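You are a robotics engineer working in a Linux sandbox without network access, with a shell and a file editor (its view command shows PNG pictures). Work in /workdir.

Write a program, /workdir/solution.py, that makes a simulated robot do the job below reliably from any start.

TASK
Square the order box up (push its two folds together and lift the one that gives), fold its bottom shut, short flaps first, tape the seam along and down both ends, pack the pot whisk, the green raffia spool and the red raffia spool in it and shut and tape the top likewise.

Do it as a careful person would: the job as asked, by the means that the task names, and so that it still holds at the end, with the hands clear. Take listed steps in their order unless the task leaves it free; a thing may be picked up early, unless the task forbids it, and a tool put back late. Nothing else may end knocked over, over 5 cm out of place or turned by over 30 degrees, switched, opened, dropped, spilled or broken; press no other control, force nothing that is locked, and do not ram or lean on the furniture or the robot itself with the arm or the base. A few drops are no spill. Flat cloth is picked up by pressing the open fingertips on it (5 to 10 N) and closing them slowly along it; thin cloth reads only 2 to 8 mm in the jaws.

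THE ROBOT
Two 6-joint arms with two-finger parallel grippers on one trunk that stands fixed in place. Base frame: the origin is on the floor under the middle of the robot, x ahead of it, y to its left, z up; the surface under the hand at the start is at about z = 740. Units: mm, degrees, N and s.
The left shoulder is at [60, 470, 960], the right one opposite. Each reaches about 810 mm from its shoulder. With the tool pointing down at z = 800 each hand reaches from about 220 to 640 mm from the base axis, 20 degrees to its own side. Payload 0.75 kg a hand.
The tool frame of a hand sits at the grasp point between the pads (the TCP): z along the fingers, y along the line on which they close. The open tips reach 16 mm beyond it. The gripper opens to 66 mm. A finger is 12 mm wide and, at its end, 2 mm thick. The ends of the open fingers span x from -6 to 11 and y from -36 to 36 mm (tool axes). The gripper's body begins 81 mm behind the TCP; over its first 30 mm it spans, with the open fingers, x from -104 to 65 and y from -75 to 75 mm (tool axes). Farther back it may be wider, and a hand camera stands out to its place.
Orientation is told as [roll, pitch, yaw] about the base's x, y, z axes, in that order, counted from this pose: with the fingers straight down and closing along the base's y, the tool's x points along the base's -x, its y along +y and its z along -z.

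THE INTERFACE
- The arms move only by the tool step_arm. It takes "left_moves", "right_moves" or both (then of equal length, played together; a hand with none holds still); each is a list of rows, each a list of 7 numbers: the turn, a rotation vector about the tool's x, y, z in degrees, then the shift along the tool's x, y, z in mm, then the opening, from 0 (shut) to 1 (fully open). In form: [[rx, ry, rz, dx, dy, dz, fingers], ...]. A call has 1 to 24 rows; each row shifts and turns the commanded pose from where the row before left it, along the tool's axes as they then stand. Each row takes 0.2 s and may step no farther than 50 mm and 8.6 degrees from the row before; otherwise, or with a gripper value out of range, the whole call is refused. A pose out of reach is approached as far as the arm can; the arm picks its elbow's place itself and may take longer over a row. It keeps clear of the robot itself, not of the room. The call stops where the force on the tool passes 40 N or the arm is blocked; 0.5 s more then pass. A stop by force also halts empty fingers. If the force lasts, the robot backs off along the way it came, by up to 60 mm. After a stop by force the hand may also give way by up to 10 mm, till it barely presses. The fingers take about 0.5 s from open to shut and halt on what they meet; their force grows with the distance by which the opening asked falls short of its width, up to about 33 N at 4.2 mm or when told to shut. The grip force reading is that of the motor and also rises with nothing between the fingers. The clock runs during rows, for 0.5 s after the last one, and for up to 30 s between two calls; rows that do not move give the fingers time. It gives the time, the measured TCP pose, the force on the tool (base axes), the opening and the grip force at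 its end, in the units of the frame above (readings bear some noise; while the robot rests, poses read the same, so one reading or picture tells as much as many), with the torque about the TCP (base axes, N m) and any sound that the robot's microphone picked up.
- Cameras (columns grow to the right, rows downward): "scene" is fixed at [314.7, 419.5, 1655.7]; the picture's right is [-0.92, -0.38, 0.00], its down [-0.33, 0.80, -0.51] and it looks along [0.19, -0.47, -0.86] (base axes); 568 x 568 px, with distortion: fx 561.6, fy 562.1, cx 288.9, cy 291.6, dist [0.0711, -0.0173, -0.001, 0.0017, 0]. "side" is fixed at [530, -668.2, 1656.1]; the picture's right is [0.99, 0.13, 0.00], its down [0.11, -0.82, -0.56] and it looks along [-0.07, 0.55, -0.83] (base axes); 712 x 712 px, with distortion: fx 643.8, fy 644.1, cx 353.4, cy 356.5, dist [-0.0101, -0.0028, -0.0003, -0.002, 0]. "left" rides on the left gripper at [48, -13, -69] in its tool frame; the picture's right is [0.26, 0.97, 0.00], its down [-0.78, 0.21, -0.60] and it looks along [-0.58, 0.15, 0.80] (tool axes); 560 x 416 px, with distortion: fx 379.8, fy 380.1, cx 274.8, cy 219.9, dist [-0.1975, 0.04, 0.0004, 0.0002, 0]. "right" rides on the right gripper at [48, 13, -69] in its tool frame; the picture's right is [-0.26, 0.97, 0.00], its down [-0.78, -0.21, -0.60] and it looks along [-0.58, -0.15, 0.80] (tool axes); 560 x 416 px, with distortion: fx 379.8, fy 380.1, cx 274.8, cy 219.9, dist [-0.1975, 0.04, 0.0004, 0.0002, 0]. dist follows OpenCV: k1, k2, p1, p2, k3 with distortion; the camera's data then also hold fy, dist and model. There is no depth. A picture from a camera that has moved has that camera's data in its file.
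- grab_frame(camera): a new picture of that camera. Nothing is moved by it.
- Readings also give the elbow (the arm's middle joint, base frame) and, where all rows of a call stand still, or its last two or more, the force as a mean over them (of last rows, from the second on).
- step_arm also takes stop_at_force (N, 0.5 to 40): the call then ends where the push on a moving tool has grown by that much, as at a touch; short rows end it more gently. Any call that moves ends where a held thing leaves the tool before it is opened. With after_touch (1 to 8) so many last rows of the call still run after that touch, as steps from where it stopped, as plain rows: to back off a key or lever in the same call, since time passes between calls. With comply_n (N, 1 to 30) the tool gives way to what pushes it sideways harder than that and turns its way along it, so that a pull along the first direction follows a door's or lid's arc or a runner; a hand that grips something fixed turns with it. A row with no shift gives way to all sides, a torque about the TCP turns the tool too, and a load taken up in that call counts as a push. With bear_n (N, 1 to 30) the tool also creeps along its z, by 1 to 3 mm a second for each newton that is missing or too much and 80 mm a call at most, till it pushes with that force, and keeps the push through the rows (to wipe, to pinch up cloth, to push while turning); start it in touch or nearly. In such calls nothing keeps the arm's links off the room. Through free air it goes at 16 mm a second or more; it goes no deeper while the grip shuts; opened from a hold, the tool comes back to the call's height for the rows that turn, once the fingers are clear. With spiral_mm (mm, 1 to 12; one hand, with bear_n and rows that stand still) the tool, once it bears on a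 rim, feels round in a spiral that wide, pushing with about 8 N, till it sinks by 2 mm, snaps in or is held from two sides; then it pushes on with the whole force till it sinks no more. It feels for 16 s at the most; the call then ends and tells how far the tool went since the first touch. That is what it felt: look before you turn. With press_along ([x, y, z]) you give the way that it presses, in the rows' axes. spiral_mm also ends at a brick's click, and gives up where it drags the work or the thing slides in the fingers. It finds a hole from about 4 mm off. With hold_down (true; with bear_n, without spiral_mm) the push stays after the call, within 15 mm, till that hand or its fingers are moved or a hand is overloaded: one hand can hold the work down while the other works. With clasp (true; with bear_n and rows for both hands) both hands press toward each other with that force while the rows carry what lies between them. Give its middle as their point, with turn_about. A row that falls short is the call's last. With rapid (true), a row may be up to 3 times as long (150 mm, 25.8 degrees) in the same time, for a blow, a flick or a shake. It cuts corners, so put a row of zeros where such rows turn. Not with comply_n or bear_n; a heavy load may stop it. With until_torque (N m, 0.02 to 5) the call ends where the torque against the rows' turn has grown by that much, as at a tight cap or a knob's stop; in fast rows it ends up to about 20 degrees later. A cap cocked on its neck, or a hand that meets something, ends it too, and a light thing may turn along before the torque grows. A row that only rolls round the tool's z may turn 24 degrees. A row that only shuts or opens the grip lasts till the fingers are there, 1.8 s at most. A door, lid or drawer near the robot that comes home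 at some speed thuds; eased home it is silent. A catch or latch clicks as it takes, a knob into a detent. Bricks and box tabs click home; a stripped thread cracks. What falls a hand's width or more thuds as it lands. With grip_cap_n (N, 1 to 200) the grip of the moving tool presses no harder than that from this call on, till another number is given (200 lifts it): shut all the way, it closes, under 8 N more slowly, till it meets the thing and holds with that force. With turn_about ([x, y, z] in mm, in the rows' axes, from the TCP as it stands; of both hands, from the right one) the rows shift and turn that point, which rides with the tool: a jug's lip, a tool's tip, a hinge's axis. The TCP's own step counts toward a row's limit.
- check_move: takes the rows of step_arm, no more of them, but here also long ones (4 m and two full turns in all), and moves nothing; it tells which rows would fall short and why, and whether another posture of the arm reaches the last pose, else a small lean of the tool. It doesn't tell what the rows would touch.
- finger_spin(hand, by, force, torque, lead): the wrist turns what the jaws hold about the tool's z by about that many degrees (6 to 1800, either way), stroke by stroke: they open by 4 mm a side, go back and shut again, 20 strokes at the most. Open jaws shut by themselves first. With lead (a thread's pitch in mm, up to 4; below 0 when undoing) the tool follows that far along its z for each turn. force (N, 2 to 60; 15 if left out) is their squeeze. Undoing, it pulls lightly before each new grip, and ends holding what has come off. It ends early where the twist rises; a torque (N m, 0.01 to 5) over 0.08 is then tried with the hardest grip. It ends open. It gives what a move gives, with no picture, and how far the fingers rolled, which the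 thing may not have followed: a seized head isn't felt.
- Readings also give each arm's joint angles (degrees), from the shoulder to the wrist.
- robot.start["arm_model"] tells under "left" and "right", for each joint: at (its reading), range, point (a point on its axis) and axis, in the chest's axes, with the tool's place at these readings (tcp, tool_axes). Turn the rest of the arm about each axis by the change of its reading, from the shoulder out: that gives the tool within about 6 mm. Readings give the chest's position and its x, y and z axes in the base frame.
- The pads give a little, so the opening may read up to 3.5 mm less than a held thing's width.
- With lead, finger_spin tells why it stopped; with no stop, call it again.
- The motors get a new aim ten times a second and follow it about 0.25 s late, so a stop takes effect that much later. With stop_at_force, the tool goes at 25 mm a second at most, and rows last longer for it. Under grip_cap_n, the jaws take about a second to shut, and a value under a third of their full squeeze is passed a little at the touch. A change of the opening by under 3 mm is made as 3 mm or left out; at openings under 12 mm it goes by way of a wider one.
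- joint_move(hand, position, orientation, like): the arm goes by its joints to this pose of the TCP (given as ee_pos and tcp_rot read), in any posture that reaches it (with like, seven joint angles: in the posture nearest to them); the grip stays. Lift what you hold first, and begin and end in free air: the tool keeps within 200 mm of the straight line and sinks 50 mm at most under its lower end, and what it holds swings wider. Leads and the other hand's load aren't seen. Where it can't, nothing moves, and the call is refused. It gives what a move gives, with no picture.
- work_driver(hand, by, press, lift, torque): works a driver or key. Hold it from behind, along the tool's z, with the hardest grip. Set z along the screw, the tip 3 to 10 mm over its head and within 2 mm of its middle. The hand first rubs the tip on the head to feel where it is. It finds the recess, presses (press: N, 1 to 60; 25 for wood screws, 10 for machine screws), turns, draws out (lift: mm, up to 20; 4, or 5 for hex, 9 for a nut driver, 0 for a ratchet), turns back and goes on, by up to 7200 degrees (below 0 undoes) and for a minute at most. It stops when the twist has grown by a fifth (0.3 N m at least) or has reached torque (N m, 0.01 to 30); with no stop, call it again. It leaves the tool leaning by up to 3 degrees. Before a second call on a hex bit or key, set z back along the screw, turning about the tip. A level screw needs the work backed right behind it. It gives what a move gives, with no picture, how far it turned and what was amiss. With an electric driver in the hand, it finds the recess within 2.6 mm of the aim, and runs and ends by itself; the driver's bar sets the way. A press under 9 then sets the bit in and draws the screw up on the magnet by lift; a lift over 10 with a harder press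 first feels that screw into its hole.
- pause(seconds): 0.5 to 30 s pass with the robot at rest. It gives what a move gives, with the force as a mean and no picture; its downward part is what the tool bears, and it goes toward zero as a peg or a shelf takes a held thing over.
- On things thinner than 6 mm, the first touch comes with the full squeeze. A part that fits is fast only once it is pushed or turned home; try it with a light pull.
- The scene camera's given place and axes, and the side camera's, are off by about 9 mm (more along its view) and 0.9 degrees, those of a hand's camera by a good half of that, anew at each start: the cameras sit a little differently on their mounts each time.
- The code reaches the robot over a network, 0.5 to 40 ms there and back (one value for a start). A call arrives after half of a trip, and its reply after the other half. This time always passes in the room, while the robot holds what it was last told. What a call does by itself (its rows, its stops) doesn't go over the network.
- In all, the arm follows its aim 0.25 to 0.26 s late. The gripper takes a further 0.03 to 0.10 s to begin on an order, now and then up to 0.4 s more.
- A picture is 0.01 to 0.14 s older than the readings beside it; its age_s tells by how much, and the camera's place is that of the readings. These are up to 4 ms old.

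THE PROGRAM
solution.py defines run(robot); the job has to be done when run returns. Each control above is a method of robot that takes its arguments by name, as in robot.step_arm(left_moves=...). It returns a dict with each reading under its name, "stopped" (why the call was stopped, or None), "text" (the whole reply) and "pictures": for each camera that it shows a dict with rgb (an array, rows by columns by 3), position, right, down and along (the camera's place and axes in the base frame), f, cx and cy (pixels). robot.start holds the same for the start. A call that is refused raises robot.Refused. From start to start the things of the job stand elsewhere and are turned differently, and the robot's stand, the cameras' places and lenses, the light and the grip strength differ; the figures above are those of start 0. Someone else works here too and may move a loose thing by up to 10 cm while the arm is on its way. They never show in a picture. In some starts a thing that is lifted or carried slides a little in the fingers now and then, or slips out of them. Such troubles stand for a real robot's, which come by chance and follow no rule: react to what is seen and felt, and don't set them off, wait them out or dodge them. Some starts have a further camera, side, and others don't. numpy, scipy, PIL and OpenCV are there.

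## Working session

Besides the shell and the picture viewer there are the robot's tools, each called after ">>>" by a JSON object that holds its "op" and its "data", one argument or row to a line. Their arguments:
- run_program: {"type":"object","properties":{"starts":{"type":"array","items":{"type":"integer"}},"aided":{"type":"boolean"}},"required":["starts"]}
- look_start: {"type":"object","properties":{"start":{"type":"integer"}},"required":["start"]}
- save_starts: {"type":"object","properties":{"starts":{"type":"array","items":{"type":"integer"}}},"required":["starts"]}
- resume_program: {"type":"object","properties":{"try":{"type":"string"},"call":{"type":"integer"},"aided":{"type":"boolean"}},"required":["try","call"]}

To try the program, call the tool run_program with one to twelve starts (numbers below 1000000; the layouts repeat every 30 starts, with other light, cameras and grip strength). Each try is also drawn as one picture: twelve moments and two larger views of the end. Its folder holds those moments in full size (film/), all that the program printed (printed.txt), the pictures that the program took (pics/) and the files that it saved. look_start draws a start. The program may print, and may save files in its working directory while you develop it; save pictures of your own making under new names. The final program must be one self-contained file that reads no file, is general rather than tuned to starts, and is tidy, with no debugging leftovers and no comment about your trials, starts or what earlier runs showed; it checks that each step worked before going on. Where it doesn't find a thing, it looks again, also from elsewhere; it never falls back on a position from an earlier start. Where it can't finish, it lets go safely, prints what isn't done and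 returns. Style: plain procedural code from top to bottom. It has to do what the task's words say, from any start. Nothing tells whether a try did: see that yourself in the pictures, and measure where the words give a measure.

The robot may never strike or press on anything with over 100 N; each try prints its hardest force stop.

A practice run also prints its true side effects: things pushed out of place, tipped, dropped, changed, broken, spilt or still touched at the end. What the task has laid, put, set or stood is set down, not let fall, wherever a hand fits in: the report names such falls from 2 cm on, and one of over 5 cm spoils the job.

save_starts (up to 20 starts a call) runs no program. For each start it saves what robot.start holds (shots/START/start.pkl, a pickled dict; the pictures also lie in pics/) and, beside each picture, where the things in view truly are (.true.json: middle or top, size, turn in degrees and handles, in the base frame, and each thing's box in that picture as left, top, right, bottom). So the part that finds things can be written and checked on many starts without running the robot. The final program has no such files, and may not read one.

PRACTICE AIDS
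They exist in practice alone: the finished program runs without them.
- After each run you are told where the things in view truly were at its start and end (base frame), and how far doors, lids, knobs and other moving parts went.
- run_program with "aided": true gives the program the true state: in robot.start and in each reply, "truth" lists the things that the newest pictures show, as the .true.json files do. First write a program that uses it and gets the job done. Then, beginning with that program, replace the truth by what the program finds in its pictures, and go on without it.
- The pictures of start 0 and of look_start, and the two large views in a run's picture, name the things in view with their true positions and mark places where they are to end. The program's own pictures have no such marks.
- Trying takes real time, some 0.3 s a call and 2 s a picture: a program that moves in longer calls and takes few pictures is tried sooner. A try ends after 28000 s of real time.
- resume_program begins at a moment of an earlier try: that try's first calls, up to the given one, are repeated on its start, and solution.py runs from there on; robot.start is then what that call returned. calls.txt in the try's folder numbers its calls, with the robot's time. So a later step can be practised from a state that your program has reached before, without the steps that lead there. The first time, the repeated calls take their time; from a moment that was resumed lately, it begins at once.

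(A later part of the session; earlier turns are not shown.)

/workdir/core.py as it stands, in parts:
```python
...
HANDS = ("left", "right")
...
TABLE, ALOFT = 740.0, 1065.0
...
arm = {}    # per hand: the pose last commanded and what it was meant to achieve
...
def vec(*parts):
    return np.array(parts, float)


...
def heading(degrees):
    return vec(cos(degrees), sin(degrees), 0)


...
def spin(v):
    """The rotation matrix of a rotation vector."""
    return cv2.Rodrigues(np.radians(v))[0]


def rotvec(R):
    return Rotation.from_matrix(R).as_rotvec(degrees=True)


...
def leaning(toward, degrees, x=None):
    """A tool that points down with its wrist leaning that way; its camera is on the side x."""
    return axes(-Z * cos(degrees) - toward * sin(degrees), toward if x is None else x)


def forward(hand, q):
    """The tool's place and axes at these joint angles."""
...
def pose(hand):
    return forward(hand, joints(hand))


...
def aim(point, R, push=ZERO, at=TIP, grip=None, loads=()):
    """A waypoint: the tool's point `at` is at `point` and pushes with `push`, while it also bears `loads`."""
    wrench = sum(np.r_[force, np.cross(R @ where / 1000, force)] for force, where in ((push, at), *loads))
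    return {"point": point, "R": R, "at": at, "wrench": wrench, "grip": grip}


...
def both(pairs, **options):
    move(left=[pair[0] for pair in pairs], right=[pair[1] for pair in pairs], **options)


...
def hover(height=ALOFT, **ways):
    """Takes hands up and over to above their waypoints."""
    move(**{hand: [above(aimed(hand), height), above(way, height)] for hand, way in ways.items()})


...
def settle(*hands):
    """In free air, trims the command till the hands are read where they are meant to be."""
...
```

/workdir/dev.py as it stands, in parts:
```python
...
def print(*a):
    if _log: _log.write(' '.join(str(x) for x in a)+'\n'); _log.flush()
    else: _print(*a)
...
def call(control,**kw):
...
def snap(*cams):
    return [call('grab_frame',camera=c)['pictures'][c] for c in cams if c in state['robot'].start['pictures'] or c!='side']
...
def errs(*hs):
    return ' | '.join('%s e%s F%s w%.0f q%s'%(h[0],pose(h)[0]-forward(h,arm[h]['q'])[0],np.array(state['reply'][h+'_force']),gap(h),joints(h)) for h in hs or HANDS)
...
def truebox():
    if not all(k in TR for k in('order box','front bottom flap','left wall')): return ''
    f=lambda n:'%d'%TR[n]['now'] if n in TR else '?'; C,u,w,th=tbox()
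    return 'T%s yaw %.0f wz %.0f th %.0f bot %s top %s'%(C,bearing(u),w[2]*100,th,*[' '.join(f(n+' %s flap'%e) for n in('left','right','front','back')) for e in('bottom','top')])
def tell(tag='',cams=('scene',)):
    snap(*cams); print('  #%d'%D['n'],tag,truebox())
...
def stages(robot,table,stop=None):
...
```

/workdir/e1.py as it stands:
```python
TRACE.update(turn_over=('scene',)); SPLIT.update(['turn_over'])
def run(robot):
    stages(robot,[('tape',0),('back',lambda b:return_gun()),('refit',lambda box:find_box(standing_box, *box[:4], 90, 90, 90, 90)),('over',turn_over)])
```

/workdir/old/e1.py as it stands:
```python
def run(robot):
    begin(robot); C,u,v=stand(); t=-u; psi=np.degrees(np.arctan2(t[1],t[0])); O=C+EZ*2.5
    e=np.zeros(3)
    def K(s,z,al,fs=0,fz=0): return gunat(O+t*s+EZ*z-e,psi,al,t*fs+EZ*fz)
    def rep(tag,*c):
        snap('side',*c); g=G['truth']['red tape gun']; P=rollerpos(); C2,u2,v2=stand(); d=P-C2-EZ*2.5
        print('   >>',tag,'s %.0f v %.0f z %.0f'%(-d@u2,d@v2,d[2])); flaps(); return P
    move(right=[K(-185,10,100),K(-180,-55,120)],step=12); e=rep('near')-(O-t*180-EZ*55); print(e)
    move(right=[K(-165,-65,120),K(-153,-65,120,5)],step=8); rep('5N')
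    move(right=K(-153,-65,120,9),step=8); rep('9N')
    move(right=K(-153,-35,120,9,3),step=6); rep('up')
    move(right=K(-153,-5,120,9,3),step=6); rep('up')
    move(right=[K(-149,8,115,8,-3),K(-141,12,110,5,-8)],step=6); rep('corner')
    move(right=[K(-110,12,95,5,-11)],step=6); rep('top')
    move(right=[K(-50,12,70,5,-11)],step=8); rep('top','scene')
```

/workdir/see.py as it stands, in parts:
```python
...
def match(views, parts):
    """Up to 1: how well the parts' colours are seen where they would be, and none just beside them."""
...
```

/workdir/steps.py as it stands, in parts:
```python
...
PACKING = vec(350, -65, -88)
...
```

>>> {"op": "resume_program", "data": {
  "try": "061_start7",
  "call": 248,
  "aided": true
}}

```text
start 7: the program crashed; ended at 341 s after 0 calls; force stops 0; side effects: order gun is still touched; picture: runs/062_start7/film.png
truly, at the start (base frame, mm): order box middle [418.0, -122.0, 742.0], turned -85.0 degrees; pot whisk middle [418.0, 147.0, 764.0], turned 85.0 degrees; order box inside top [364.0, -126.0, 818.0], turned -85.0 degrees; green raffia spool middle [327.0, 262.0, 768.0], turned 8.0 degrees; red raffia spool middle [539.0, 269.0, 768.0], turned 23.0 degrees; order box front bottom flap middle [320.0, -130.0, 742.0], turned to 0.0 degrees (shut 90.0, open 0.0); order box left bottom flap middle [318.0, -67.0, 748.0], turned to 0.0 degrees (shut 90.0, open 0.0); order box left wall middle [413.0, -59.0, 748.0], turned to 2.0 degrees (shut 90.0, open 0.0); order box back bottom flap middle [332.0, -279.0, 751.0], turned to 0.0 degrees (shut 90.0, open 0.0); order box back wall middle [430.0, -271.0, 751.0], turned to 178.0 degrees (shut 90.0, open 0.0); order box left top flap middle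 [507.0, -51.0, 748.0], turned to 0.0 degrees (shut 90.0, open 0.0); order box front top flap middle [517.0, -113.0, 742.0], turned to 0.0 degrees (shut 90.0, open 0.0); order box right bottom flap middle [341.0, -341.0, 744.0], turned to -0.0 degrees (shut 90.0, open 0.0); order box right wall middle [436.0, -334.0, 744.0], turned to 2.0 degrees (shut 90.0, open 0.0); order box back top flap middle [529.0, -263.0, 751.0], turned to 0.0 degrees (shut 90.0, open 0.0); order box right top flap middle [530.0, -326.0, 744.0], turned to -0.0 degrees (shut 90.0, open 0.0)
truly, at the end (base frame, mm): order box middle [332.0, -187.0, 876.0], turned -48.0 degrees; pot whisk middle [461.0, 161.0, 764.0], turned 90.0 degrees; order box inside top [389.0, -136.0, 931.0], turned -48.0 degrees; green raffia spool middle [327.0, 262.0, 768.0], turned 8.0 degrees; red raffia spool middle [539.0, 269.0, 768.0], turned 23.0 degrees; red tape gun middle [382.0, -440.0, 1128.0], turned 121.0 degrees; order box back bottom flap middle [422.0, -115.0, 937.0], turned to 90.4 degrees (shut 90.0, open 0.0); order box left bottom flap middle [323.0, -64.0, 932.0], turned to 91.7 degrees (shut 90.0, open 0.0); order box front bottom flap middle [360.0, -162.0, 937.0], turned to 90.3 degrees (shut 90.0, open 0.0); order box back wall middle [451.0, -90.0, 876.0], turned to 92.5 degrees (shut 90.0, open 0.0); order box right bottom flap middle [460.0, -213.0, 931.0], turned to 93.5 degrees (shut 90.0, open 0.0); order box left wall middle [299.0, -34.0, 876.0], turned to 87.5 degrees (shut 90.0, open 0.0); order box right wall middle [484.0, -242.0, 876.0], turned to 87.5 degrees (shut 90.0, open 0.0); order box back top flap middle [450.0, -90.0, 778.0], turned to 1.3 degrees (shut 90.0, open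 0.0); order box left top flap middle [299.0, -34.0, 782.0], turned to 0.0 degrees (shut 90.0, open 0.0); order box front top flap middle [332.0, -186.0, 778.0], turned to 1.3 degrees (shut 90.0, open 0.0)
truly, parts that move: order box front bottom flap turns from 90 (shut) to 0 (open) degrees: 0 at the start, 0 to 90.4 on the way, 90.3 at the end; order box left bottom flap turns from 90 (shut) to 0 (open) degrees: 0 at the start, 0 to 91.8 on the way, 91.7 at the end; order box left wall turns from 90 (shut) to 0 (open) degrees: 2 at the start, 2 to 87.5 on the way, 87.5 at the end; order box back bottom flap turns from 90 (shut) to 0 (open) degrees: 0 at the start, 0 to 90.4 on the way, 90.4 at the end; order box back wall turns from 90 (shut) to 0 (open) degrees: 178 at the start, 92.5 to 178 on the way, 92.5 at the end; order box left top flap turns from 90 (shut) to 0 (open) degrees: 0 at the start, 0 to 0 on the way, 0 at the end; order box front top flap turns from 90 (shut) to 0 (open) degrees: 0 at the start, 0 to 1.7 on the way, 1.3 at the end; order box right bottom flap turns from 90 (shut) to 0 (open) degrees: -0 at the start, -0 to 93.6 on the way, 93.5 at the end
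Traceback (most recent call last):
  File "solution.py", line 1189, in run
    stages(robot,[('tape',0),('back',lambda b:return_gun()),('refit',lambda box:find_box(standing_box, *box[:4], 90, 90, 90, 90)),('over',turn_over)])
    ~~~~~~^^^^^^^^^^^^^^^^^^^^^^^^^^^^^^^^^^^^^^^^^^^^^^^^^^^^^^^^^^^^^^^^^^^^^^^^^^^^^^^^^^^^^^^^^^^^^^^^^^^^^^^^^^^^^^^^^^^^^^^^^^^^^^^^^^^^^^^^^^^^
  File "solution.py", line 1164, in stages
    for n,f in table[names.index(tag)+1 if tag else 0:]:
                     ~~~~~~~~~~~^^^^^
ValueError: 'photos' is not in list
```

```bash
cd /workdir; sed -i 's/table\[names.index(tag)+1 if tag else 0:\]/table[names.index(tag)+1 if tag in names else 1 if tag else 0:]/' dev.py; ./mk see.py steps.py dev.py e1.py
```

```text
(no output)
```

>>> {"op": "resume_program", "data": {
  "try": "061_start7",
  "call": 248,
  "aided": true
}}

```text
start 7: the program ran to its end; ended at 418 s after 50 calls; force stops 0; side effects: none; picture: runs/063_start7/film.png
truly, at the start (base frame, mm): order box middle [418.0, -122.0, 742.0], turned -85.0 degrees; pot whisk middle [418.0, 147.0, 764.0], turned 85.0 degrees; order box inside top [364.0, -126.0, 818.0], turned -85.0 degrees; green raffia spool middle [327.0, 262.0, 768.0], turned 8.0 degrees; red raffia spool middle [539.0, 269.0, 768.0], turned 23.0 degrees; order box front bottom flap middle [320.0, -130.0, 742.0], turned to 0.0 degrees (shut 90.0, open 0.0); order box left bottom flap middle [318.0, -67.0, 748.0], turned to 0.0 degrees (shut 90.0, open 0.0); order box left wall middle [413.0, -59.0, 748.0], turned to 2.0 degrees (shut 90.0, open 0.0); order box back bottom flap middle [332.0, -279.0, 751.0], turned to 0.0 degrees (shut 90.0, open 0.0); order box back wall middle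 [430.0, -271.0, 751.0], turned to 178.0 degrees (shut 90.0, open 0.0); order box left top flap middle [507.0, -51.0, 748.0], turned to 0.0 degrees (shut 90.0, open 0.0); order box front top flap middle [517.0, -113.0, 742.0], turned to 0.0 degrees (shut 90.0, open 0.0); order box right bottom flap middle [341.0, -341.0, 744.0], turned to -0.0 degrees (shut 90.0, open 0.0); order box right wall middle [436.0, -334.0, 744.0], turned to 2.0 degrees (shut 90.0, open 0.0); order box back top flap middle [529.0, -263.0, 751.0], turned to 0.0 degrees (shut 90.0, open 0.0); order box right top flap middle [530.0, -326.0, 744.0], turned to -0.0 degrees (shut 90.0, open 0.0)
truly, at the end (base frame, mm): order box middle [199.0, -59.0, 871.0], turned -100.0 degrees; pot whisk middle [461.0, 161.0, 764.0], turned 90.0 degrees; order box inside top [272.0, -72.0, 929.0], turned -100.0 degrees; green raffia spool middle [327.0, 262.0, 768.0], turned 8.0 degrees; red raffia spool middle [539.0, 269.0, 768.0], turned 23.0 degrees; order box right bottom flap middle [255.0, -175.0, 928.0], turned to 93.0 degrees (shut 90.0, open 0.0); order box back bottom flap middle [309.0, -86.0, 936.0], turned to 90.2 degrees (shut 90.0, open 0.0); order box right wall middle [249.0, -213.0, 873.0], turned to 87.4 degrees (shut 90.0, open 0.0); order box front bottom flap middle [234.0, -65.0, 933.0], turned to 90.2 degrees (shut 90.0, open 0.0); order box left bottom flap middle [288.0, 24.0, 930.0], turned to 91.3 degrees (shut 90.0, open 0.0); order box left wall middle [299.0, 62.0, 875.0], turned to 87.4 degrees (shut 90.0, open 0.0); order box back wall middle [349.0, -92.0, 877.0], turned to 92.6 degrees (shut 90.0, open 0.0); order box right top flap middle [252.0, -213.0, 778.0], turned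 to -0.0 degrees (shut 90.0, open 0.0); order box left top flap middle [302.0, 61.0, 780.0], turned to 0.5 degrees (shut 90.0, open 0.0); order box back top flap middle [356.0, -93.0, 778.0], turned to -6.1 degrees (shut 90.0, open 0.0); order box front top flap middle [205.0, -59.0, 773.0], turned to 3.7 degrees (shut 90.0, open 0.0)
truly, parts that move: order box front bottom flap turns from 90 (shut) to 0 (open) degrees: 0 at the start, 0 to 90.3 on the way, 90.2 at the end; order box left bottom flap turns from 90 (shut) to 0 (open) degrees: 0 at the start, 0 to 91.7 on the way, 91.3 at the end; order box left wall turns from 90 (shut) to 0 (open) degrees: 2 at the start, 2 to 87.5 on the way, 87.4 at the end; order box back bottom flap turns from 90 (shut) to 0 (open) degrees: 0 at the start, 0 to 90.4 on the way, 90.2 at the end; order box back wall turns from 90 (shut) to 0 (open) degrees: 178 at the start, 92.5 to 178 on the way, 92.6 at the end; order box left top flap turns from 90 (shut) to 0 (open) degrees: 0 at the start, 0 to 0.8 on the way, 0.5 at the end; order box front top flap turns from 90 (shut) to 0 (open) degrees: 0 at the start, 0 to 17.7 on the way, 3.7 at the end; order box right bottom flap turns from 90 (shut) to 0 (open) degrees: -0 at the start, -0 to 93.5 on the way, 93 at the end
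```

```bash
cd /workdir; ./L 200
```

```text
/workdir/runs/063_start7/
resumed 061_start7/state/340.9.pkl photos 0.3
== MARK back call 256 t 359.6
#261 find_box [387 -144 -48 88 90 90 101 91] 0.90 T[391 -138 876] yaw -48 wz 100 th 88 bot 91 93 90 90 top 0 0 1 1
== MARK refit call 261 t 369.1
 turn_over:1053 l e[0 1 4] F[-5 12 -4] w66 q[71 15 72 -14 64 26] | r e[2 -3 -3] F[-18 -3 -8] w66 q[13 36 39 32 115 -107]
  #263  T[391 -138 876] yaw -48 wz 100 th 88 bot 91 93 90 90 top 0 0 1 1
 turn_over:1054 l e[2 -3 5] F[2 -3 4] w66 q[71 26 97 -25 30 43] | r e[1 -4 -4] F[1 0 4] w66 q[13 42 69 27 87 -125]
  #265  T[391 -138 876] yaw -48 wz 100 th 88 bot 91 93 90 90 top 0 0 1 1
 turn_over:1056 l e[-4 1 -2] F[-5 13 -0] w66 q[70 29 93 -23 31 38] | r e[4 -3 2] F[17 2 -4] w66 q[15 40 72 28 84 -124]
  #270  T[391 -141 876] yaw -45 wz 100 th 88 bot 91 93 90 90 top 0 0 1 1
 turn_over:1056 l e[-5 2 -3] F[-13 25 1] w66 q[70 29 92 -22 31 38] | r e[4 -6 2] F[16 -9 -4] w66 q[15 39 73 28 84 -124]
  #272  T[391 -141 876] yaw -45 wz 100 th 88 bot 91 93 90 90 top 0 0 1 1
 turn_over:1057 l e[-5 2 -8] F[-8 10 -8] w66 q[70 27 91 -20 34 35] | r e[4 -5 3] F[11 -9 -6] w66 q[15 38 70 28 87 -122]
  #274  T[391 -141 877] yaw -45 wz 100 th 88 bot 91 93 90 90 top 0 0 1 1
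 turn_over:1057 l e[-2 2 -8] F[10 2 -3] w66 q[42 20 96 31 47 -67] | r e[6 -6 4] F[12 -12 -1] w66 q[23 9 109 37 54 -91]
  #276  T[356 -63 878] yaw -83 wz 100 th 88 bot 91 93 90 90 top 0 0 1 1
 turn_over:1057 l e[-10 -8 -1] F[2 5 3] w66 q[31 29 117 117 73 -151] | r e[-9 12 5] F[-1 -5 5] w66 q[10 26 122 95 87 -148]
  #278  T[342 -66 888] yaw -84 wz 100 th 87 bot 91 93 90 90 top 0 0 1 0
 turn_over:1058 l e[-17 -16 2] F[-7 4 3] w66 q[32 30 116 117 73 -91] | r e[1 16 33] F[-0 -0 25] w62 q[11 25 119 98 89 -93]
  #280  T[323 -69 885] yaw -82 wz 100 th 87 bot 91 93 90 90 top 0 0 6 -9
 turn_over:1058 l e[-15 -17 3] F[-1 2 3] w66 q[32 30 116 117 74 -32] | r e[8 10 25] F[6 -1 18] w62 q[10 27 119 98 88 -28]
  #282  T[289 -72 887] yaw -83 wz 100 th 87 bot 91 93 90 90 top 0 0 17 -17
 turn_over:1058 l e[-18 -16 -1] F[3 -2 -1] w66 q[32 31 117 118 74 28] | r e[-13 17 3] F[5 -1 -1] w66 q[11 28 121 95 87 30]
  #284  T[263 -62 874] yaw -87 wz 100 th 87 bot 91 93 90 90 top 0 0 3 -5
 turn_over:1059 l e[-16 -16 1] F[-1 1 -6] w66 q[34 26 116 104 54 39] | r e[-12 19 3] F[1 -0 -7] w66 q[13 23 121 84 70 38]
  #286  T[260 -61 874] yaw -87 wz 100 th 87 bot 91 93 90 90 top 0 0 3 -5
 turn_over:1059 l e[14 -1 16] F[8 6 4] w65 q[39 20 117 84 34 63] | r e[9 7 18] F[13 -4 4] w64 q[19 13 127 73 49 52]
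  #288  T[250 -59 874] yaw -90 wz 100 th 87 bot 91 93 90 90 top 0 0 3 -6
 turn_over:1060 l e[15 0 11] F[10 6 8] w65 q[39 24 117 91 33 53] | r e[10 6 15] F[8 -8 12] w64 q[19 19 127 78 48 45]
  #290  T[250 -59 873] yaw -90 wz 100 th 87 bot 91 93 90 90 top 0 0 3 -6
 turn_over:1060 l e[12 3 4] F[8 -3 4] w65 q[39 25 117 91 33 54] | r e[7 1 8] F[5 1 6] w65 q[19 19 128 77 47 45]
  #292  T[251 -59 874] yaw -90 wz 100 th 87 bot 91 93 90 90 top 0 0 3 -6
 turn_over:1060 l e[-0 -0 -2] F[7 -7 -8] w66 q[36 22 122 90 36 50] | r e[2 0 3] F[8 4 -8] w66 q[13 18 129 72 50 42]
  #294  T[274 -76 873] yaw -100 wz 100 th 87 bot 91 93 90 90 top 0 0 3 -6
#299 find_box [275 -80 -100 87 4 -1 -2 7] 0.91 T[274 -76 873] yaw -100 wz 100 th 87 bot 91 93 90 90 top 0 0 3 -6
== MARK over call 299 t 417.5
```

```bash
cd /workdir; ./Y 4 330 - scene 4:12 370 -100 900 260
```

```text
(no output)
```

View /workdir/v/a.png

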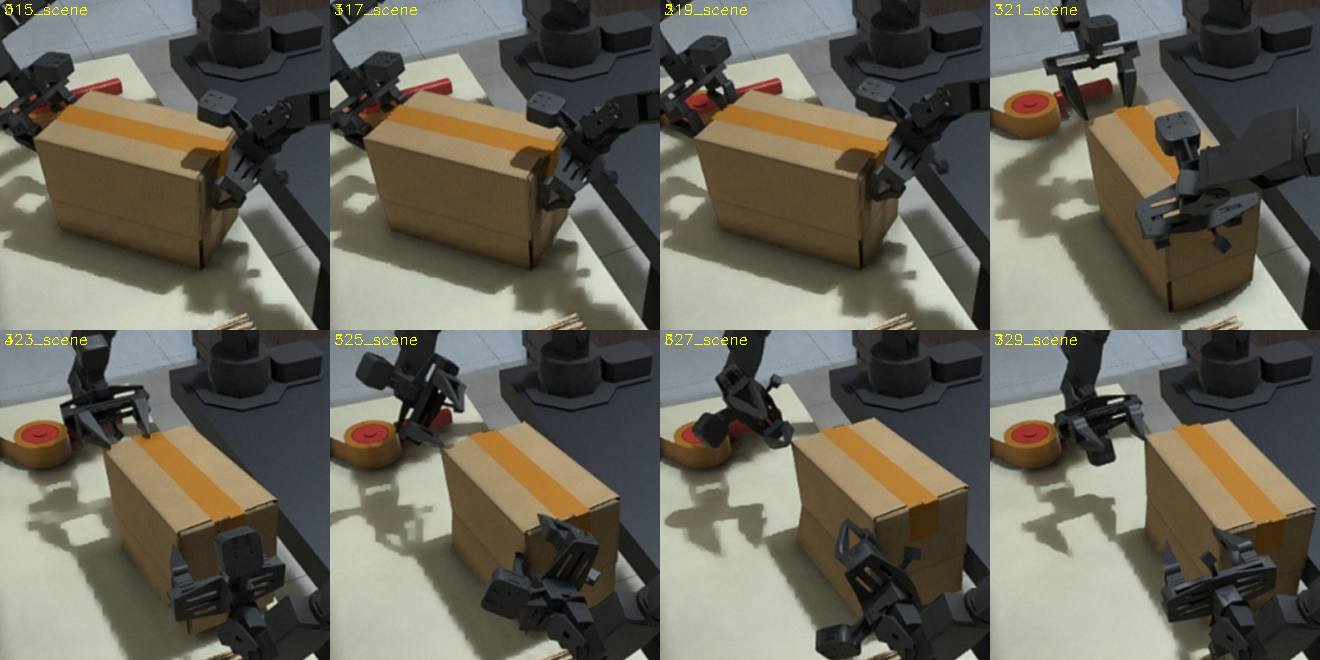

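```bash
cd /workdir; cat > e1.py <<'E'
def test(box):
    def clasp(place, high, lean, roll, push=11, out=0):
        u = heading(place[2])
        return [aim(vec(*place[:2], TABLE + high) + side * u * (141 + out), leaning(side * u, lean) @ spin(Z * side * roll),
                    -side * u * push, grip=1) for side in (-1, 1)]
    rolling = PACKING + vec(40, -40, 0)
    start = clasp(box, 115, 32, 0, 0, 22)
    hover(left=start[0], right=start[1])
    both([start], step=20)
    settle(*HANDS)
    both([clasp(box, 115, 32, 0, 0, 2), clasp(box, 115, 32, 0)], step=6)
    both([clasp(rolling, 115, 32, 0)], step=12, turn=4)
    for lean,push in((32,22),(50,11),(70,11),(90,11),(90,20)):
        both([clasp(rolling, 130, lean, 0, 0, 15)]); tell('free')
        both([clasp(rolling, 130, lean, 0, 0, 2),clasp(rolling, 130, lean, 0, push)],step=6); print(lean,push,errs())
        both([clasp(rolling, 160, lean, 0, push)],step=12); print(errs()); tell('up')
        call('pause',seconds=3); tell('later')
        both([clasp(rolling, 130, lean, 0, push)],step=12)
def run(robot):
    stages(robot,[('refit',0),('test',test)])
E
./mk see.py steps.py dev.py e1.py
```

```text
(no output)
```

>>> {"op": "resume_program", "data": {
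  "try": "063_start7",
  "call": 261,
  "aided": true
}}

```text
start 7: the program ran to its end; ended at 375 s after 0 calls; force stops 0; side effects: none; picture: runs/064_start7/film.png
truly, at the start (base frame, mm): order box middle [418.0, -122.0, 742.0], turned -85.0 degrees; pot whisk middle [418.0, 147.0, 764.0], turned 85.0 degrees; order box inside top [364.0, -126.0, 818.0], turned -85.0 degrees; green raffia spool middle [327.0, 262.0, 768.0], turned 8.0 degrees; red raffia spool middle [539.0, 269.0, 768.0], turned 23.0 degrees; order box front bottom flap middle [320.0, -130.0, 742.0], turned to 0.0 degrees (shut 90.0, open 0.0); order box left bottom flap middle [318.0, -67.0, 748.0], turned to 0.0 degrees (shut 90.0, open 0.0); order box left wall middle [413.0, -59.0, 748.0], turned to 2.0 degrees (shut 90.0, open 0.0); order box back bottom flap middle [332.0, -279.0, 751.0], turned to 0.0 degrees (shut 90.0, open 0.0); order box back wall middle [430.0, -271.0, 751.0], turned to 178.0 degrees (shut 90.0, open 0.0); order box left top flap middle [507.0, -51.0, 748.0], turned to 0.0 degrees (shut 90.0, open 0.0); order box front top flap middle [517.0, -113.0, 742.0], turned to 0.0 degrees (shut 90.0, open 0.0); order box right bottom flap middle [341.0, -341.0, 744.0], turned to -0.0 degrees (shut 90.0, open 0.0); order box right wall middle [436.0, -334.0, 744.0], turned to 2.0 degrees (shut 90.0, open 0.0); order box back top flap middle [529.0, -263.0, 751.0], turned to 0.0 degrees (shut 90.0, open 0.0); order box right top flap middle [530.0, -326.0, 744.0], turned to -0.0 degrees (shut 90.0, open 0.0)
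truly, at the end (base frame, mm): order box middle [332.0, -187.0, 876.0], turned -48.0 degrees; pot whisk middle [461.0, 161.0, 764.0], turned 90.0 degrees; order box inside top [389.0, -136.0, 931.0], turned -48.0 degrees; green raffia spool middle [327.0, 262.0, 768.0], turned 8.0 degrees; red raffia spool middle [539.0, 269.0, 768.0], turned 23.0 degrees; order box right bottom flap middle [460.0, -213.0, 931.0], turned to 93.5 degrees (shut 90.0, open 0.0); order box left bottom flap middle [323.0, -64.0, 932.0], turned to 91.7 degrees (shut 90.0, open 0.0); order box right wall middle [484.0, -242.0, 876.0], turned to 87.5 degrees (shut 90.0, open 0.0); order box left wall middle [299.0, -34.0, 876.0], turned to 87.5 degrees (shut 90.0, open 0.0); order box back bottom flap middle [422.0, -115.0, 937.0], turned to 90.4 degrees (shut 90.0, open 0.0); order box front bottom flap middle [360.0, -162.0, 937.0], turned to 90.3 degrees (shut 90.0, open 0.0); order box back wall middle [451.0, -90.0, 876.0], turned to 92.5 degrees (shut 90.0, open 0.0); order box right top flap middle [484.0, -243.0, 782.0], turned to -0.0 degrees (shut 90.0, open 0.0); order box left top flap middle [299.0, -34.0, 782.0], turned to 0.0 degrees (shut 90.0, open 0.0); order box back top flap middle [450.0, -90.0, 778.0], turned to 1.3 degrees (shut 90.0, open 0.0); order box front top flap middle [332.0, -186.0, 778.0], turned to 1.3 degrees (shut 90.0, open 0.0)
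truly, parts that move: order box front bottom flap turns from 90 (shut) to 0 (open) degrees: 0 at the start, 0 to 90.3 on the way, 90.3 at the end; order box left bottom flap turns from 90 (shut) to 0 (open) degrees: 0 at the start, 0 to 91.7 on the way, 91.7 at the end; order box left wall turns from 90 (shut) to 0 (open) degrees: 2 at the start, 2 to 87.5 on the way, 87.5 at the end; order box back bottom flap turns from 90 (shut) to 0 (open) degrees: 0 at the start, 0 to 90.4 on the way, 90.4 at the end; order box back wall turns from 90 (shut) to 0 (open) degrees: 178 at the start, 92.5 to 178 on the way, 92.5 at the end; order box left top flap turns from 90 (shut) to 0 (open) degrees: 0 at the start, 0 to 0 on the way, 0 at the end; order box front top flap turns from 90 (shut) to 0 (open) degrees: 0 at the start, 0 to 1.3 on the way, 1.3 at the end; order box right bottom flap turns from 90 (shut) to 0 (open) degrees: -0 at the start, -0 to 93.5 on the way, 93.5 at the end
```

```bash
cd /workdir; ./L 110
```

```text
/workdir/runs/064_start7/
NO STATE
```

```bash
cd /workdir; sed -n '255,263p' runs/063_start7/calls.txt | cut -c1-100; cat > L <<'E'
#!/usr/bin/env python3
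# L [width] [run] [grep]: log of a run; marks get the call number of calls.txt
import sys,glob,re
w=int(sys.argv[1]) if len(sys.argv)>1 else 170; r=sys.argv[2] if len(sys.argv)>2 else '-'
ds=sorted(glob.glob('/workdir/runs/*/')); ds=[ds[-1]] if r=='-' else [d for d in ds if d.split('/')[-2].startswith(r)] if '-' not in r else [d for d in ds if int(r.split('-')[0])<=int(d.split('/')[-2][:3])<=int(r.split('-')[1] or 999)]
for d in ds:
    print(d.split('/')[-2]); C=[]
    try:
        for l in open(d+'calls.txt'):
            m=re.match(r'\s*(\d+)\D+?([\d.]+) s',l) or re.match(r'\s*(\d+)\s+([\d.]+)',l)
            if m: C.append((int(m[1]),float(m[2])))
    except OSError: pass
    for l in open(d+'log.txt'):
        m=re.match(r'== MARK (\S+) call (\d+) t ([\d.]+)',l)
        if m and C: l='== %s call %d t %s\n'%(m[1],min(C,key=lambda c:(round(abs(c[1]-float(m[3])),1),abs(c[0]-int(m[2]))))[0],m[3])
        if len(sys.argv)<4 or re.search(sys.argv[3],l): print(l.rstrip()[:w])
E
./L 100 063 ==
```

```text
255 359.6 s step_arm
256 365.2 s step_arm
257 369.1 s step_arm
258 369.1 s grab_frame
259 369.3 s grab_frame
260 369.4 s grab_frame
261 374.6 s step_arm
262 374.6 s grab_frame
263 377.6 s step_arm
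063_start7
== back call 255 t 359.6
== refit call 258 t 369.1
== over call 295 t 417.5
```

>>> {"op": "resume_program", "data": {
  "try": "063_start7",
  "call": 260,
  "aided": true
}}

```text
start 7: the program ran to its end; ended at 434 s after 47 calls; force stops 0; side effects: order box right is still touched; order box left is still touched; picture: runs/065_start7/film.png
truly, at the start (base frame, mm): order box middle [418.0, -122.0, 742.0], turned -85.0 degrees; pot whisk middle [418.0, 147.0, 764.0], turned 85.0 degrees; order box inside top [364.0, -126.0, 818.0], turned -85.0 degrees; green raffia spool middle [327.0, 262.0, 768.0], turned 8.0 degrees; red raffia spool middle [539.0, 269.0, 768.0], turned 23.0 degrees; order box front bottom flap middle [320.0, -130.0, 742.0], turned to 0.0 degrees (shut 90.0, open 0.0); order box left bottom flap middle [318.0, -67.0, 748.0], turned to 0.0 degrees (shut 90.0, open 0.0); order box left wall middle [413.0, -59.0, 748.0], turned to 2.0 degrees (shut 90.0, open 0.0); order box back bottom flap middle [332.0, -279.0, 751.0], turned to 0.0 degrees (shut 90.0, open 0.0); order box back wall middle [430.0, -271.0, 751.0], turned to 178.0 degrees (shut 90.0, open 0.0); order box left top flap middle [507.0, -51.0, 748.0], turned to 0.0 degrees (shut 90.0, open 0.0); order box front top flap middle [517.0, -113.0, 742.0], turned to 0.0 degrees (shut 90.0, open 0.0); order box right bottom flap middle [341.0, -341.0, 744.0], turned to -0.0 degrees (shut 90.0, open 0.0); order box right wall middle [436.0, -334.0, 744.0], turned to 2.0 degrees (shut 90.0, open 0.0); order box back top flap middle [529.0, -263.0, 751.0], turned to 0.0 degrees (shut 90.0, open 0.0); order box right top flap middle [530.0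, -326.0, 744.0], turned to -0.0 degrees (shut 90.0, open 0.0)
truly, at the end (base frame, mm): order box middle [314.0, -104.0, 876.0], turned -85.0 degrees; pot whisk middle [461.0, 161.0, 764.0], turned 90.0 degrees; order box inside top [390.0, -97.0, 931.0], turned -85.0 degrees; green raffia spool middle [327.0, 262.0, 768.0], turned 8.0 degrees; red raffia spool middle [539.0, 269.0, 768.0], turned 23.0 degrees; order box right wall middle [403.0, -239.0, 876.0], turned to 87.4 degrees (shut 90.0, open 0.0); order box left wall middle [378.0, 39.0, 876.0], turned to 87.4 degrees (shut 90.0, open 0.0); order box left bottom flap middle [380.0, 0.0, 932.0], turned to 91.4 degrees (shut 90.0, open 0.0); order box right bottom flap middle [401.0, -201.0, 931.0], turned to 93.3 degrees (shut 90.0, open 0.0); order box right top flap middle [403.0, -239.0, 782.0], turned to -0.0 degrees (shut 90.0, open 0.0); order box left top flap middle [378.0, 39.0, 782.0], turned to 0.0 degrees (shut 90.0, open 0.0); order box back bottom flap middle [429.0, -100.0, 937.0], turned to 90.1 degrees (shut 90.0, open 0.0); order box back wall middle [467.0, -97.0, 876.0], turned to 92.6 degrees (shut 90.0, open 0.0); order box front bottom flap middle [352.0, -100.0, 937.0], turned to 90.1 degrees (shut 90.0, open 0.0); order box back top flap middle [467.0, -97.0, 778.0], turned to 0.8 degrees (shut 90.0, open 0.0); order box front top flap middle [315.0, -104.0, 778.0], turned to 0.9 degrees (shut 90.0, open 0.0)
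truly, parts that move: order box front bottom flap turns from 90 (shut) to 0 (open) degrees: 0 at the start, 0 to 90.3 on the way, 90.1 at the end; order box left bottom flap turns from 90 (shut) to 0 (open) degrees: 0 at the start, 0 to 91.7 on the way, 91.4 at the end; order box left wall turns from 90 (shut) to 0 (open) degrees: 2 at the start, 2 to 87.5 on the way, 87.4 at the end; order box back bottom flap turns from 90 (shut) to 0 (open) degrees: 0 at the start, 0 to 90.4 on the way, 90.1 at the end; order box back wall turns from 90 (shut) to 0 (open) degrees: 178 at the start, 92.5 to 178 on the way, 92.6 at the end; order box left top flap turns from 90 (shut) to 0 (open) degrees: 0 at the start, 0 to 0 on the way, 0 at the end; order box front top flap turns from 90 (shut) to 0 (open) degrees: 0 at the start, 0 to 1.3 on the way, 0.9 at the end; order box right bottom flap turns from 90 (shut) to 0 (open) degrees: -0 at the start, -0 to 93.5 on the way, 93.3 at the end
```

```bash
cd /workdir; ./L 110
```

```text
065_start7
resumed 063_start7/state/369.1.pkl refit 0.5
  #270 free T[398 -100 876] yaw -85 wz 100 th 87 bot 91 93 90 90 top 0 0 1 1
32 22 l e[6 5 4] F[-12 36 -0] w66 q[44 27 91 33 41 -65] | r e[4 -6 3] F[-4 -28 2] w66 q[18 12 116 41 50 -101]
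l e[5 5 -0] F[-2 25 -7] w66 q[45 25 89 30 45 -62] | r e[3 -5 3] F[2 -25 -7] w66 q[18 8 114 39 54 -96]
  #273 up T[398 -101 876] yaw -86 wz 100 th 88 bot 91 93 90 90 top 0 0 1 1
  #275 later T[398 -101 876] yaw -86 wz 100 th 87 bot 91 93 90 90 top 0 0 1 1
  #278 free T[398 -100 876] yaw -85 wz 100 th 87 bot 91 93 90 90 top 0 0 1 1
50 11 l e[7 5 4] F[-6 20 5] w66 q[40 26 103 74 35 -107] | r e[4 -5 2] F[-6 -16 -0] w66 q[9 16 121 64 57 -127]
l e[5 4 -1] F[-0 13 -7] w66 q[40 23 102 68 37 -100] | r e[2 -5 2] F[2 -15 -8] w66 q[9 12 120 62 59 -121]
  #281 up T[398 -101 876] yaw -85 wz 100 th 87 bot 91 93 90 90 top 0 0 1 1
  #283 later T[398 -101 876] yaw -85 wz 100 th 87 bot 91 93 90 90 top 0 0 1 1
  #286 free T[399 -100 876] yaw -85 wz 100 th 87 bot 91 93 90 90 top 0 0 1 1
70 11 l e[5 4 4] F[-7 20 3] w66 q[36 31 110 109 51 -143] | r e[1 -3 2] F[1 -15 3] w66 q[3 26 122 81 72 -147]
l e[4 3 -0] F[-2 13 -8] w66 q[36 27 110 106 50 -138] | r e[1 -3 2] F[4 -13 -5] w66 q[4 21 122 79 73 -141]
  #289 up T[399 -100 876] yaw -85 wz 100 th 87 bot 91 93 90 90 top 0 0 1 1
  #291 later T[399 -100 876] yaw -85 wz 100 th 87 bot 91 93 90 90 top 0 0 1 1
  #294 free T[393 -99 876] yaw -84 wz 100 th 87 bot 91 93 90 90 top 0 0 1 1
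90 11 l e[4 2 3] F[-5 19 4] w66 q[34 42 110 124 74 -159] | r e[2 0 2] F[3 -15 -0] w66 q[2 39 120 89 90 -159]
l e[4 1 -1] F[9 5 -11] w66 q[34 38 111 123 72 -155] | r e[0 -1 0] F[7 -11 -9] w66 q[1 33 121 89 90 -155]
  #297 up T[393 -101 905] yaw -85 wz 100 th 87 bot 91 93 90 90 top 0 0 1 0
  #299 later T[392 -100 904] yaw -85 wz 100 th 87 bot 91 93 90 90 top 0 0 1 0
  #302 free T[391 -101 876] yaw -85 wz 100 th 87 bot 91 93 90 90 top 0 0 1 0
90 20 l e[4 1 4] F[-9 28 6] w66 q[34 42 110 124 74 -158] | r e[3 -0 3] F[2 -24 3] w66 q[1 39 119 89 90 -159]
l e[3 1 -1] F[9 14 -12] w66 q[34 38 111 123 72 -155] | r e[0 -1 -0] F[7 -22 -9] w66 q[1 34 121 89 90 -155]
  #305 up T[390 -101 903] yaw -85 wz 100 th 87 bot 91 93 90 90 top 0 0 0 0
  #307 later T[389 -101 902] yaw -85 wz 100 th 87 bot 91 93 90 90 top 0 0 0 0
== test call 307 t 433.6
```

```bash
cd /workdir; cat > e1.py <<'E'
def test(box):
    def clasp(place, high, lean, roll, push=11, out=0):
        u = heading(place[2])
        return [aim(vec(*place[:2], TABLE + high) + side * u * (141 + out), leaning(side * u, lean) @ spin(Z * side * roll),
                    -side * u * push, grip=1) for side in (-1, 1)]
    rolling = PACKING + vec(40, -36, 2)
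    for lean,roll,push in((83,0,11),(77,0,11),(90,90,11),(90,180,11),(80,180,11),(70,180,11),(50,180,11),(32,180,11)):
        both([clasp(rolling, 170, lean, roll, 0, 15)])
        both([clasp(rolling, 170, lean, roll, 0, 2),clasp(rolling, 170, lean, roll, push)],step=6)
        both([clasp(rolling, 190, lean, roll, push)],step=12); snap('scene'); print(lean,roll,truebox()[:22],[rotvec(pose(h)[1].T@forward(h,arm[h]['q'])[1]) for h in HANDS])
        both([clasp(rolling, 170, lean, roll, push),clasp(rolling, 170, lean, roll, 0, 15)],step=12)
def run(robot):
    stages(robot,[('test',0),('test2',test)])
E
./mk see.py steps.py dev.py e1.py; tail -1 runs/065_start7/calls.txt
```

```text
307 433.6 s step_arm
```

>>> {"op": "resume_program", "data": {
  "try": "065_start7",
  "call": 307,
  "aided": true
}}

```text
start 7: the program ran to its end; ended at 494 s after 41 calls; force stops 1, the hardest at 40 N; side effects: order box front bottom is still touched; picture: runs/066_start7/film.png
truly, at the start (base frame, mm): order box middle [418.0, -122.0, 742.0], turned -85.0 degrees; pot whisk middle [418.0, 147.0, 764.0], turned 85.0 degrees; order box inside top [364.0, -126.0, 818.0], turned -85.0 degrees; green raffia spool middle [327.0, 262.0, 768.0], turned 8.0 degrees; red raffia spool middle [539.0, 269.0, 768.0], turned 23.0 degrees; order box front bottom flap middle [320.0, -130.0, 742.0], turned to 0.0 degrees (shut 90.0, open 0.0); order box left bottom flap middle [318.0, -67.0, 748.0], turned to 0.0 degrees (shut 90.0, open 0.0); order box left wall middle [413.0, -59.0, 748.0], turned to 2.0 degrees (shut 90.0, open 0.0); order box back bottom flap middle [332.0, -279.0, 751.0], turned to 0.0 degrees (shut 90.0, open 0.0); order box back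 wall middle [430.0, -271.0, 751.0], turned to 178.0 degrees (shut 90.0, open 0.0); order box left top flap middle [507.0, -51.0, 748.0], turned to 0.0 degrees (shut 90.0, open 0.0); order box front top flap middle [517.0, -113.0, 742.0], turned to 0.0 degrees (shut 90.0, open 0.0); order box right bottom flap middle [341.0, -341.0, 744.0], turned to -0.0 degrees (shut 90.0, open 0.0); order box right wall middle [436.0, -334.0, 744.0], turned to 2.0 degrees (shut 90.0, open 0.0); order box back top flap middle [529.0, -263.0, 751.0], turned to 0.0 degrees (shut 90.0, open 0.0); order box right top flap middle [530.0, -326.0, 744.0], turned to -0.0 degrees (shut 90.0, open 0.0)
truly, at the end (base frame, mm): order box middle [322.0, -68.0, 885.0], turned -83.0 degrees; pot whisk middle [483.0, 94.0, 764.0], turned 84.0 degrees; order box inside top [398.0, -54.0, 939.0], turned -83.0 degrees; green raffia spool middle [327.0, 262.0, 768.0], turned 8.0 degrees; red raffia spool middle [539.0, 269.0, 768.0], turned 23.0 degrees; order box left bottom flap middle [384.0, 42.0, 934.0], turned to 91.3 degrees (shut 90.0, open 0.0); order box right wall middle [416.0, -199.0, 895.0], turned to 87.5 degrees (shut 90.0, open 0.0); order box left wall middle [381.0, 77.0, 876.0], turned to 87.5 degrees (shut 90.0, open 0.0); order box right bottom flap middle [412.0, -158.0, 947.0], turned to 92.5 degrees (shut 90.0, open 0.0); order box front bottom flap middle [360.0, -59.0, 946.0], turned to 90.1 degrees (shut 90.0, open 0.0); order box back bottom flap middle [437.0, -56.0, 946.0], turned to 89.8 degrees (shut 90.0, open 0.0); order box right top flap middle [416.0, -206.0, 800.0], turned to -0.0 degrees (shut 90.0, open 0.0); order box back wall middle [475.0, -55.0, 885.0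], turned to 92.5 degrees (shut 90.0, open 0.0); order box left top flap middle [382.0, 69.0, 781.0], turned to 1.1 degrees (shut 90.0, open 0.0); order box front top flap middle [321.0, -75.0, 787.0], turned to -2.1 degrees (shut 90.0, open 0.0); order box back top flap middle [471.0, -62.0, 787.0], turned to 6.7 degrees (shut 90.0, open 0.0)
truly, parts that move: order box front bottom flap turns from 90 (shut) to 0 (open) degrees: 0 at the start, 0 to 90.3 on the way, 90.1 at the end; order box left bottom flap turns from 90 (shut) to 0 (open) degrees: 0 at the start, 0 to 91.7 on the way, 91.3 at the end; order box left wall turns from 90 (shut) to 0 (open) degrees: 2 at the start, 2 to 87.5 on the way, 87.5 at the end; order box back bottom flap turns from 90 (shut) to 0 (open) degrees: 0 at the start, 0 to 90.4 on the way, 89.8 at the end; order box back wall turns from 90 (shut) to 0 (open) degrees: 178 at the start, 92.5 to 178 on the way, 92.5 at the end; order box left top flap turns from 90 (shut) to 0 (open) degrees: 0 at the start, 0 to 1.1 on the way, 1.1 at the end; order box front top flap turns from 90 (shut) to 0 (open) degrees: 0 at the start, -2.8 to 1.6 on the way, -2.1 at the end; order box right bottom flap turns from 90 (shut) to 0 (open) degrees: -0 at the start, -0 to 93.5 on the way, 92.5 at the end
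```

```bash
cd /workdir; ./L 110
```

```text
066_start7
resumed 065_start7/state/433.6.pkl test 0.1
83 0 T[429 -94 893] yaw -83 [array([1, -0, -1]), array([-0, -0, -0])]
77 0 T[424 -94 894] yaw -83 [array([1, 0, -1]), array([-0, 0, 0])]
90 90 T[431 -97 893] yaw -83 [array([1, 3, -2]), array([0, 3, 1])]
   #325 test:1195 stopped in row 7 (left hand): the force on the tool passed its limit at 40 N ;
90 180 T[403 -93 886] yaw -82 [array([-1, -1, -1]), array([-1, 1, 0])]
80 180 T[404 -94 893] yaw -82 [array([-2, -0, -1]), array([-0, 1, 2])]
70 180 T[394 -80 876] yaw -82 [array([1, -1, -2]), array([-2, -0, 3])]
50 180 T[395 -71 876] yaw -84 [array([1, -1, -3]), array([-1, -1, 3])]
32 180 T[392 -75 876] yaw -81 [array([0, -2, -3]), array([-0, -1, 3])]
== test2 call 348 t 494.1
```

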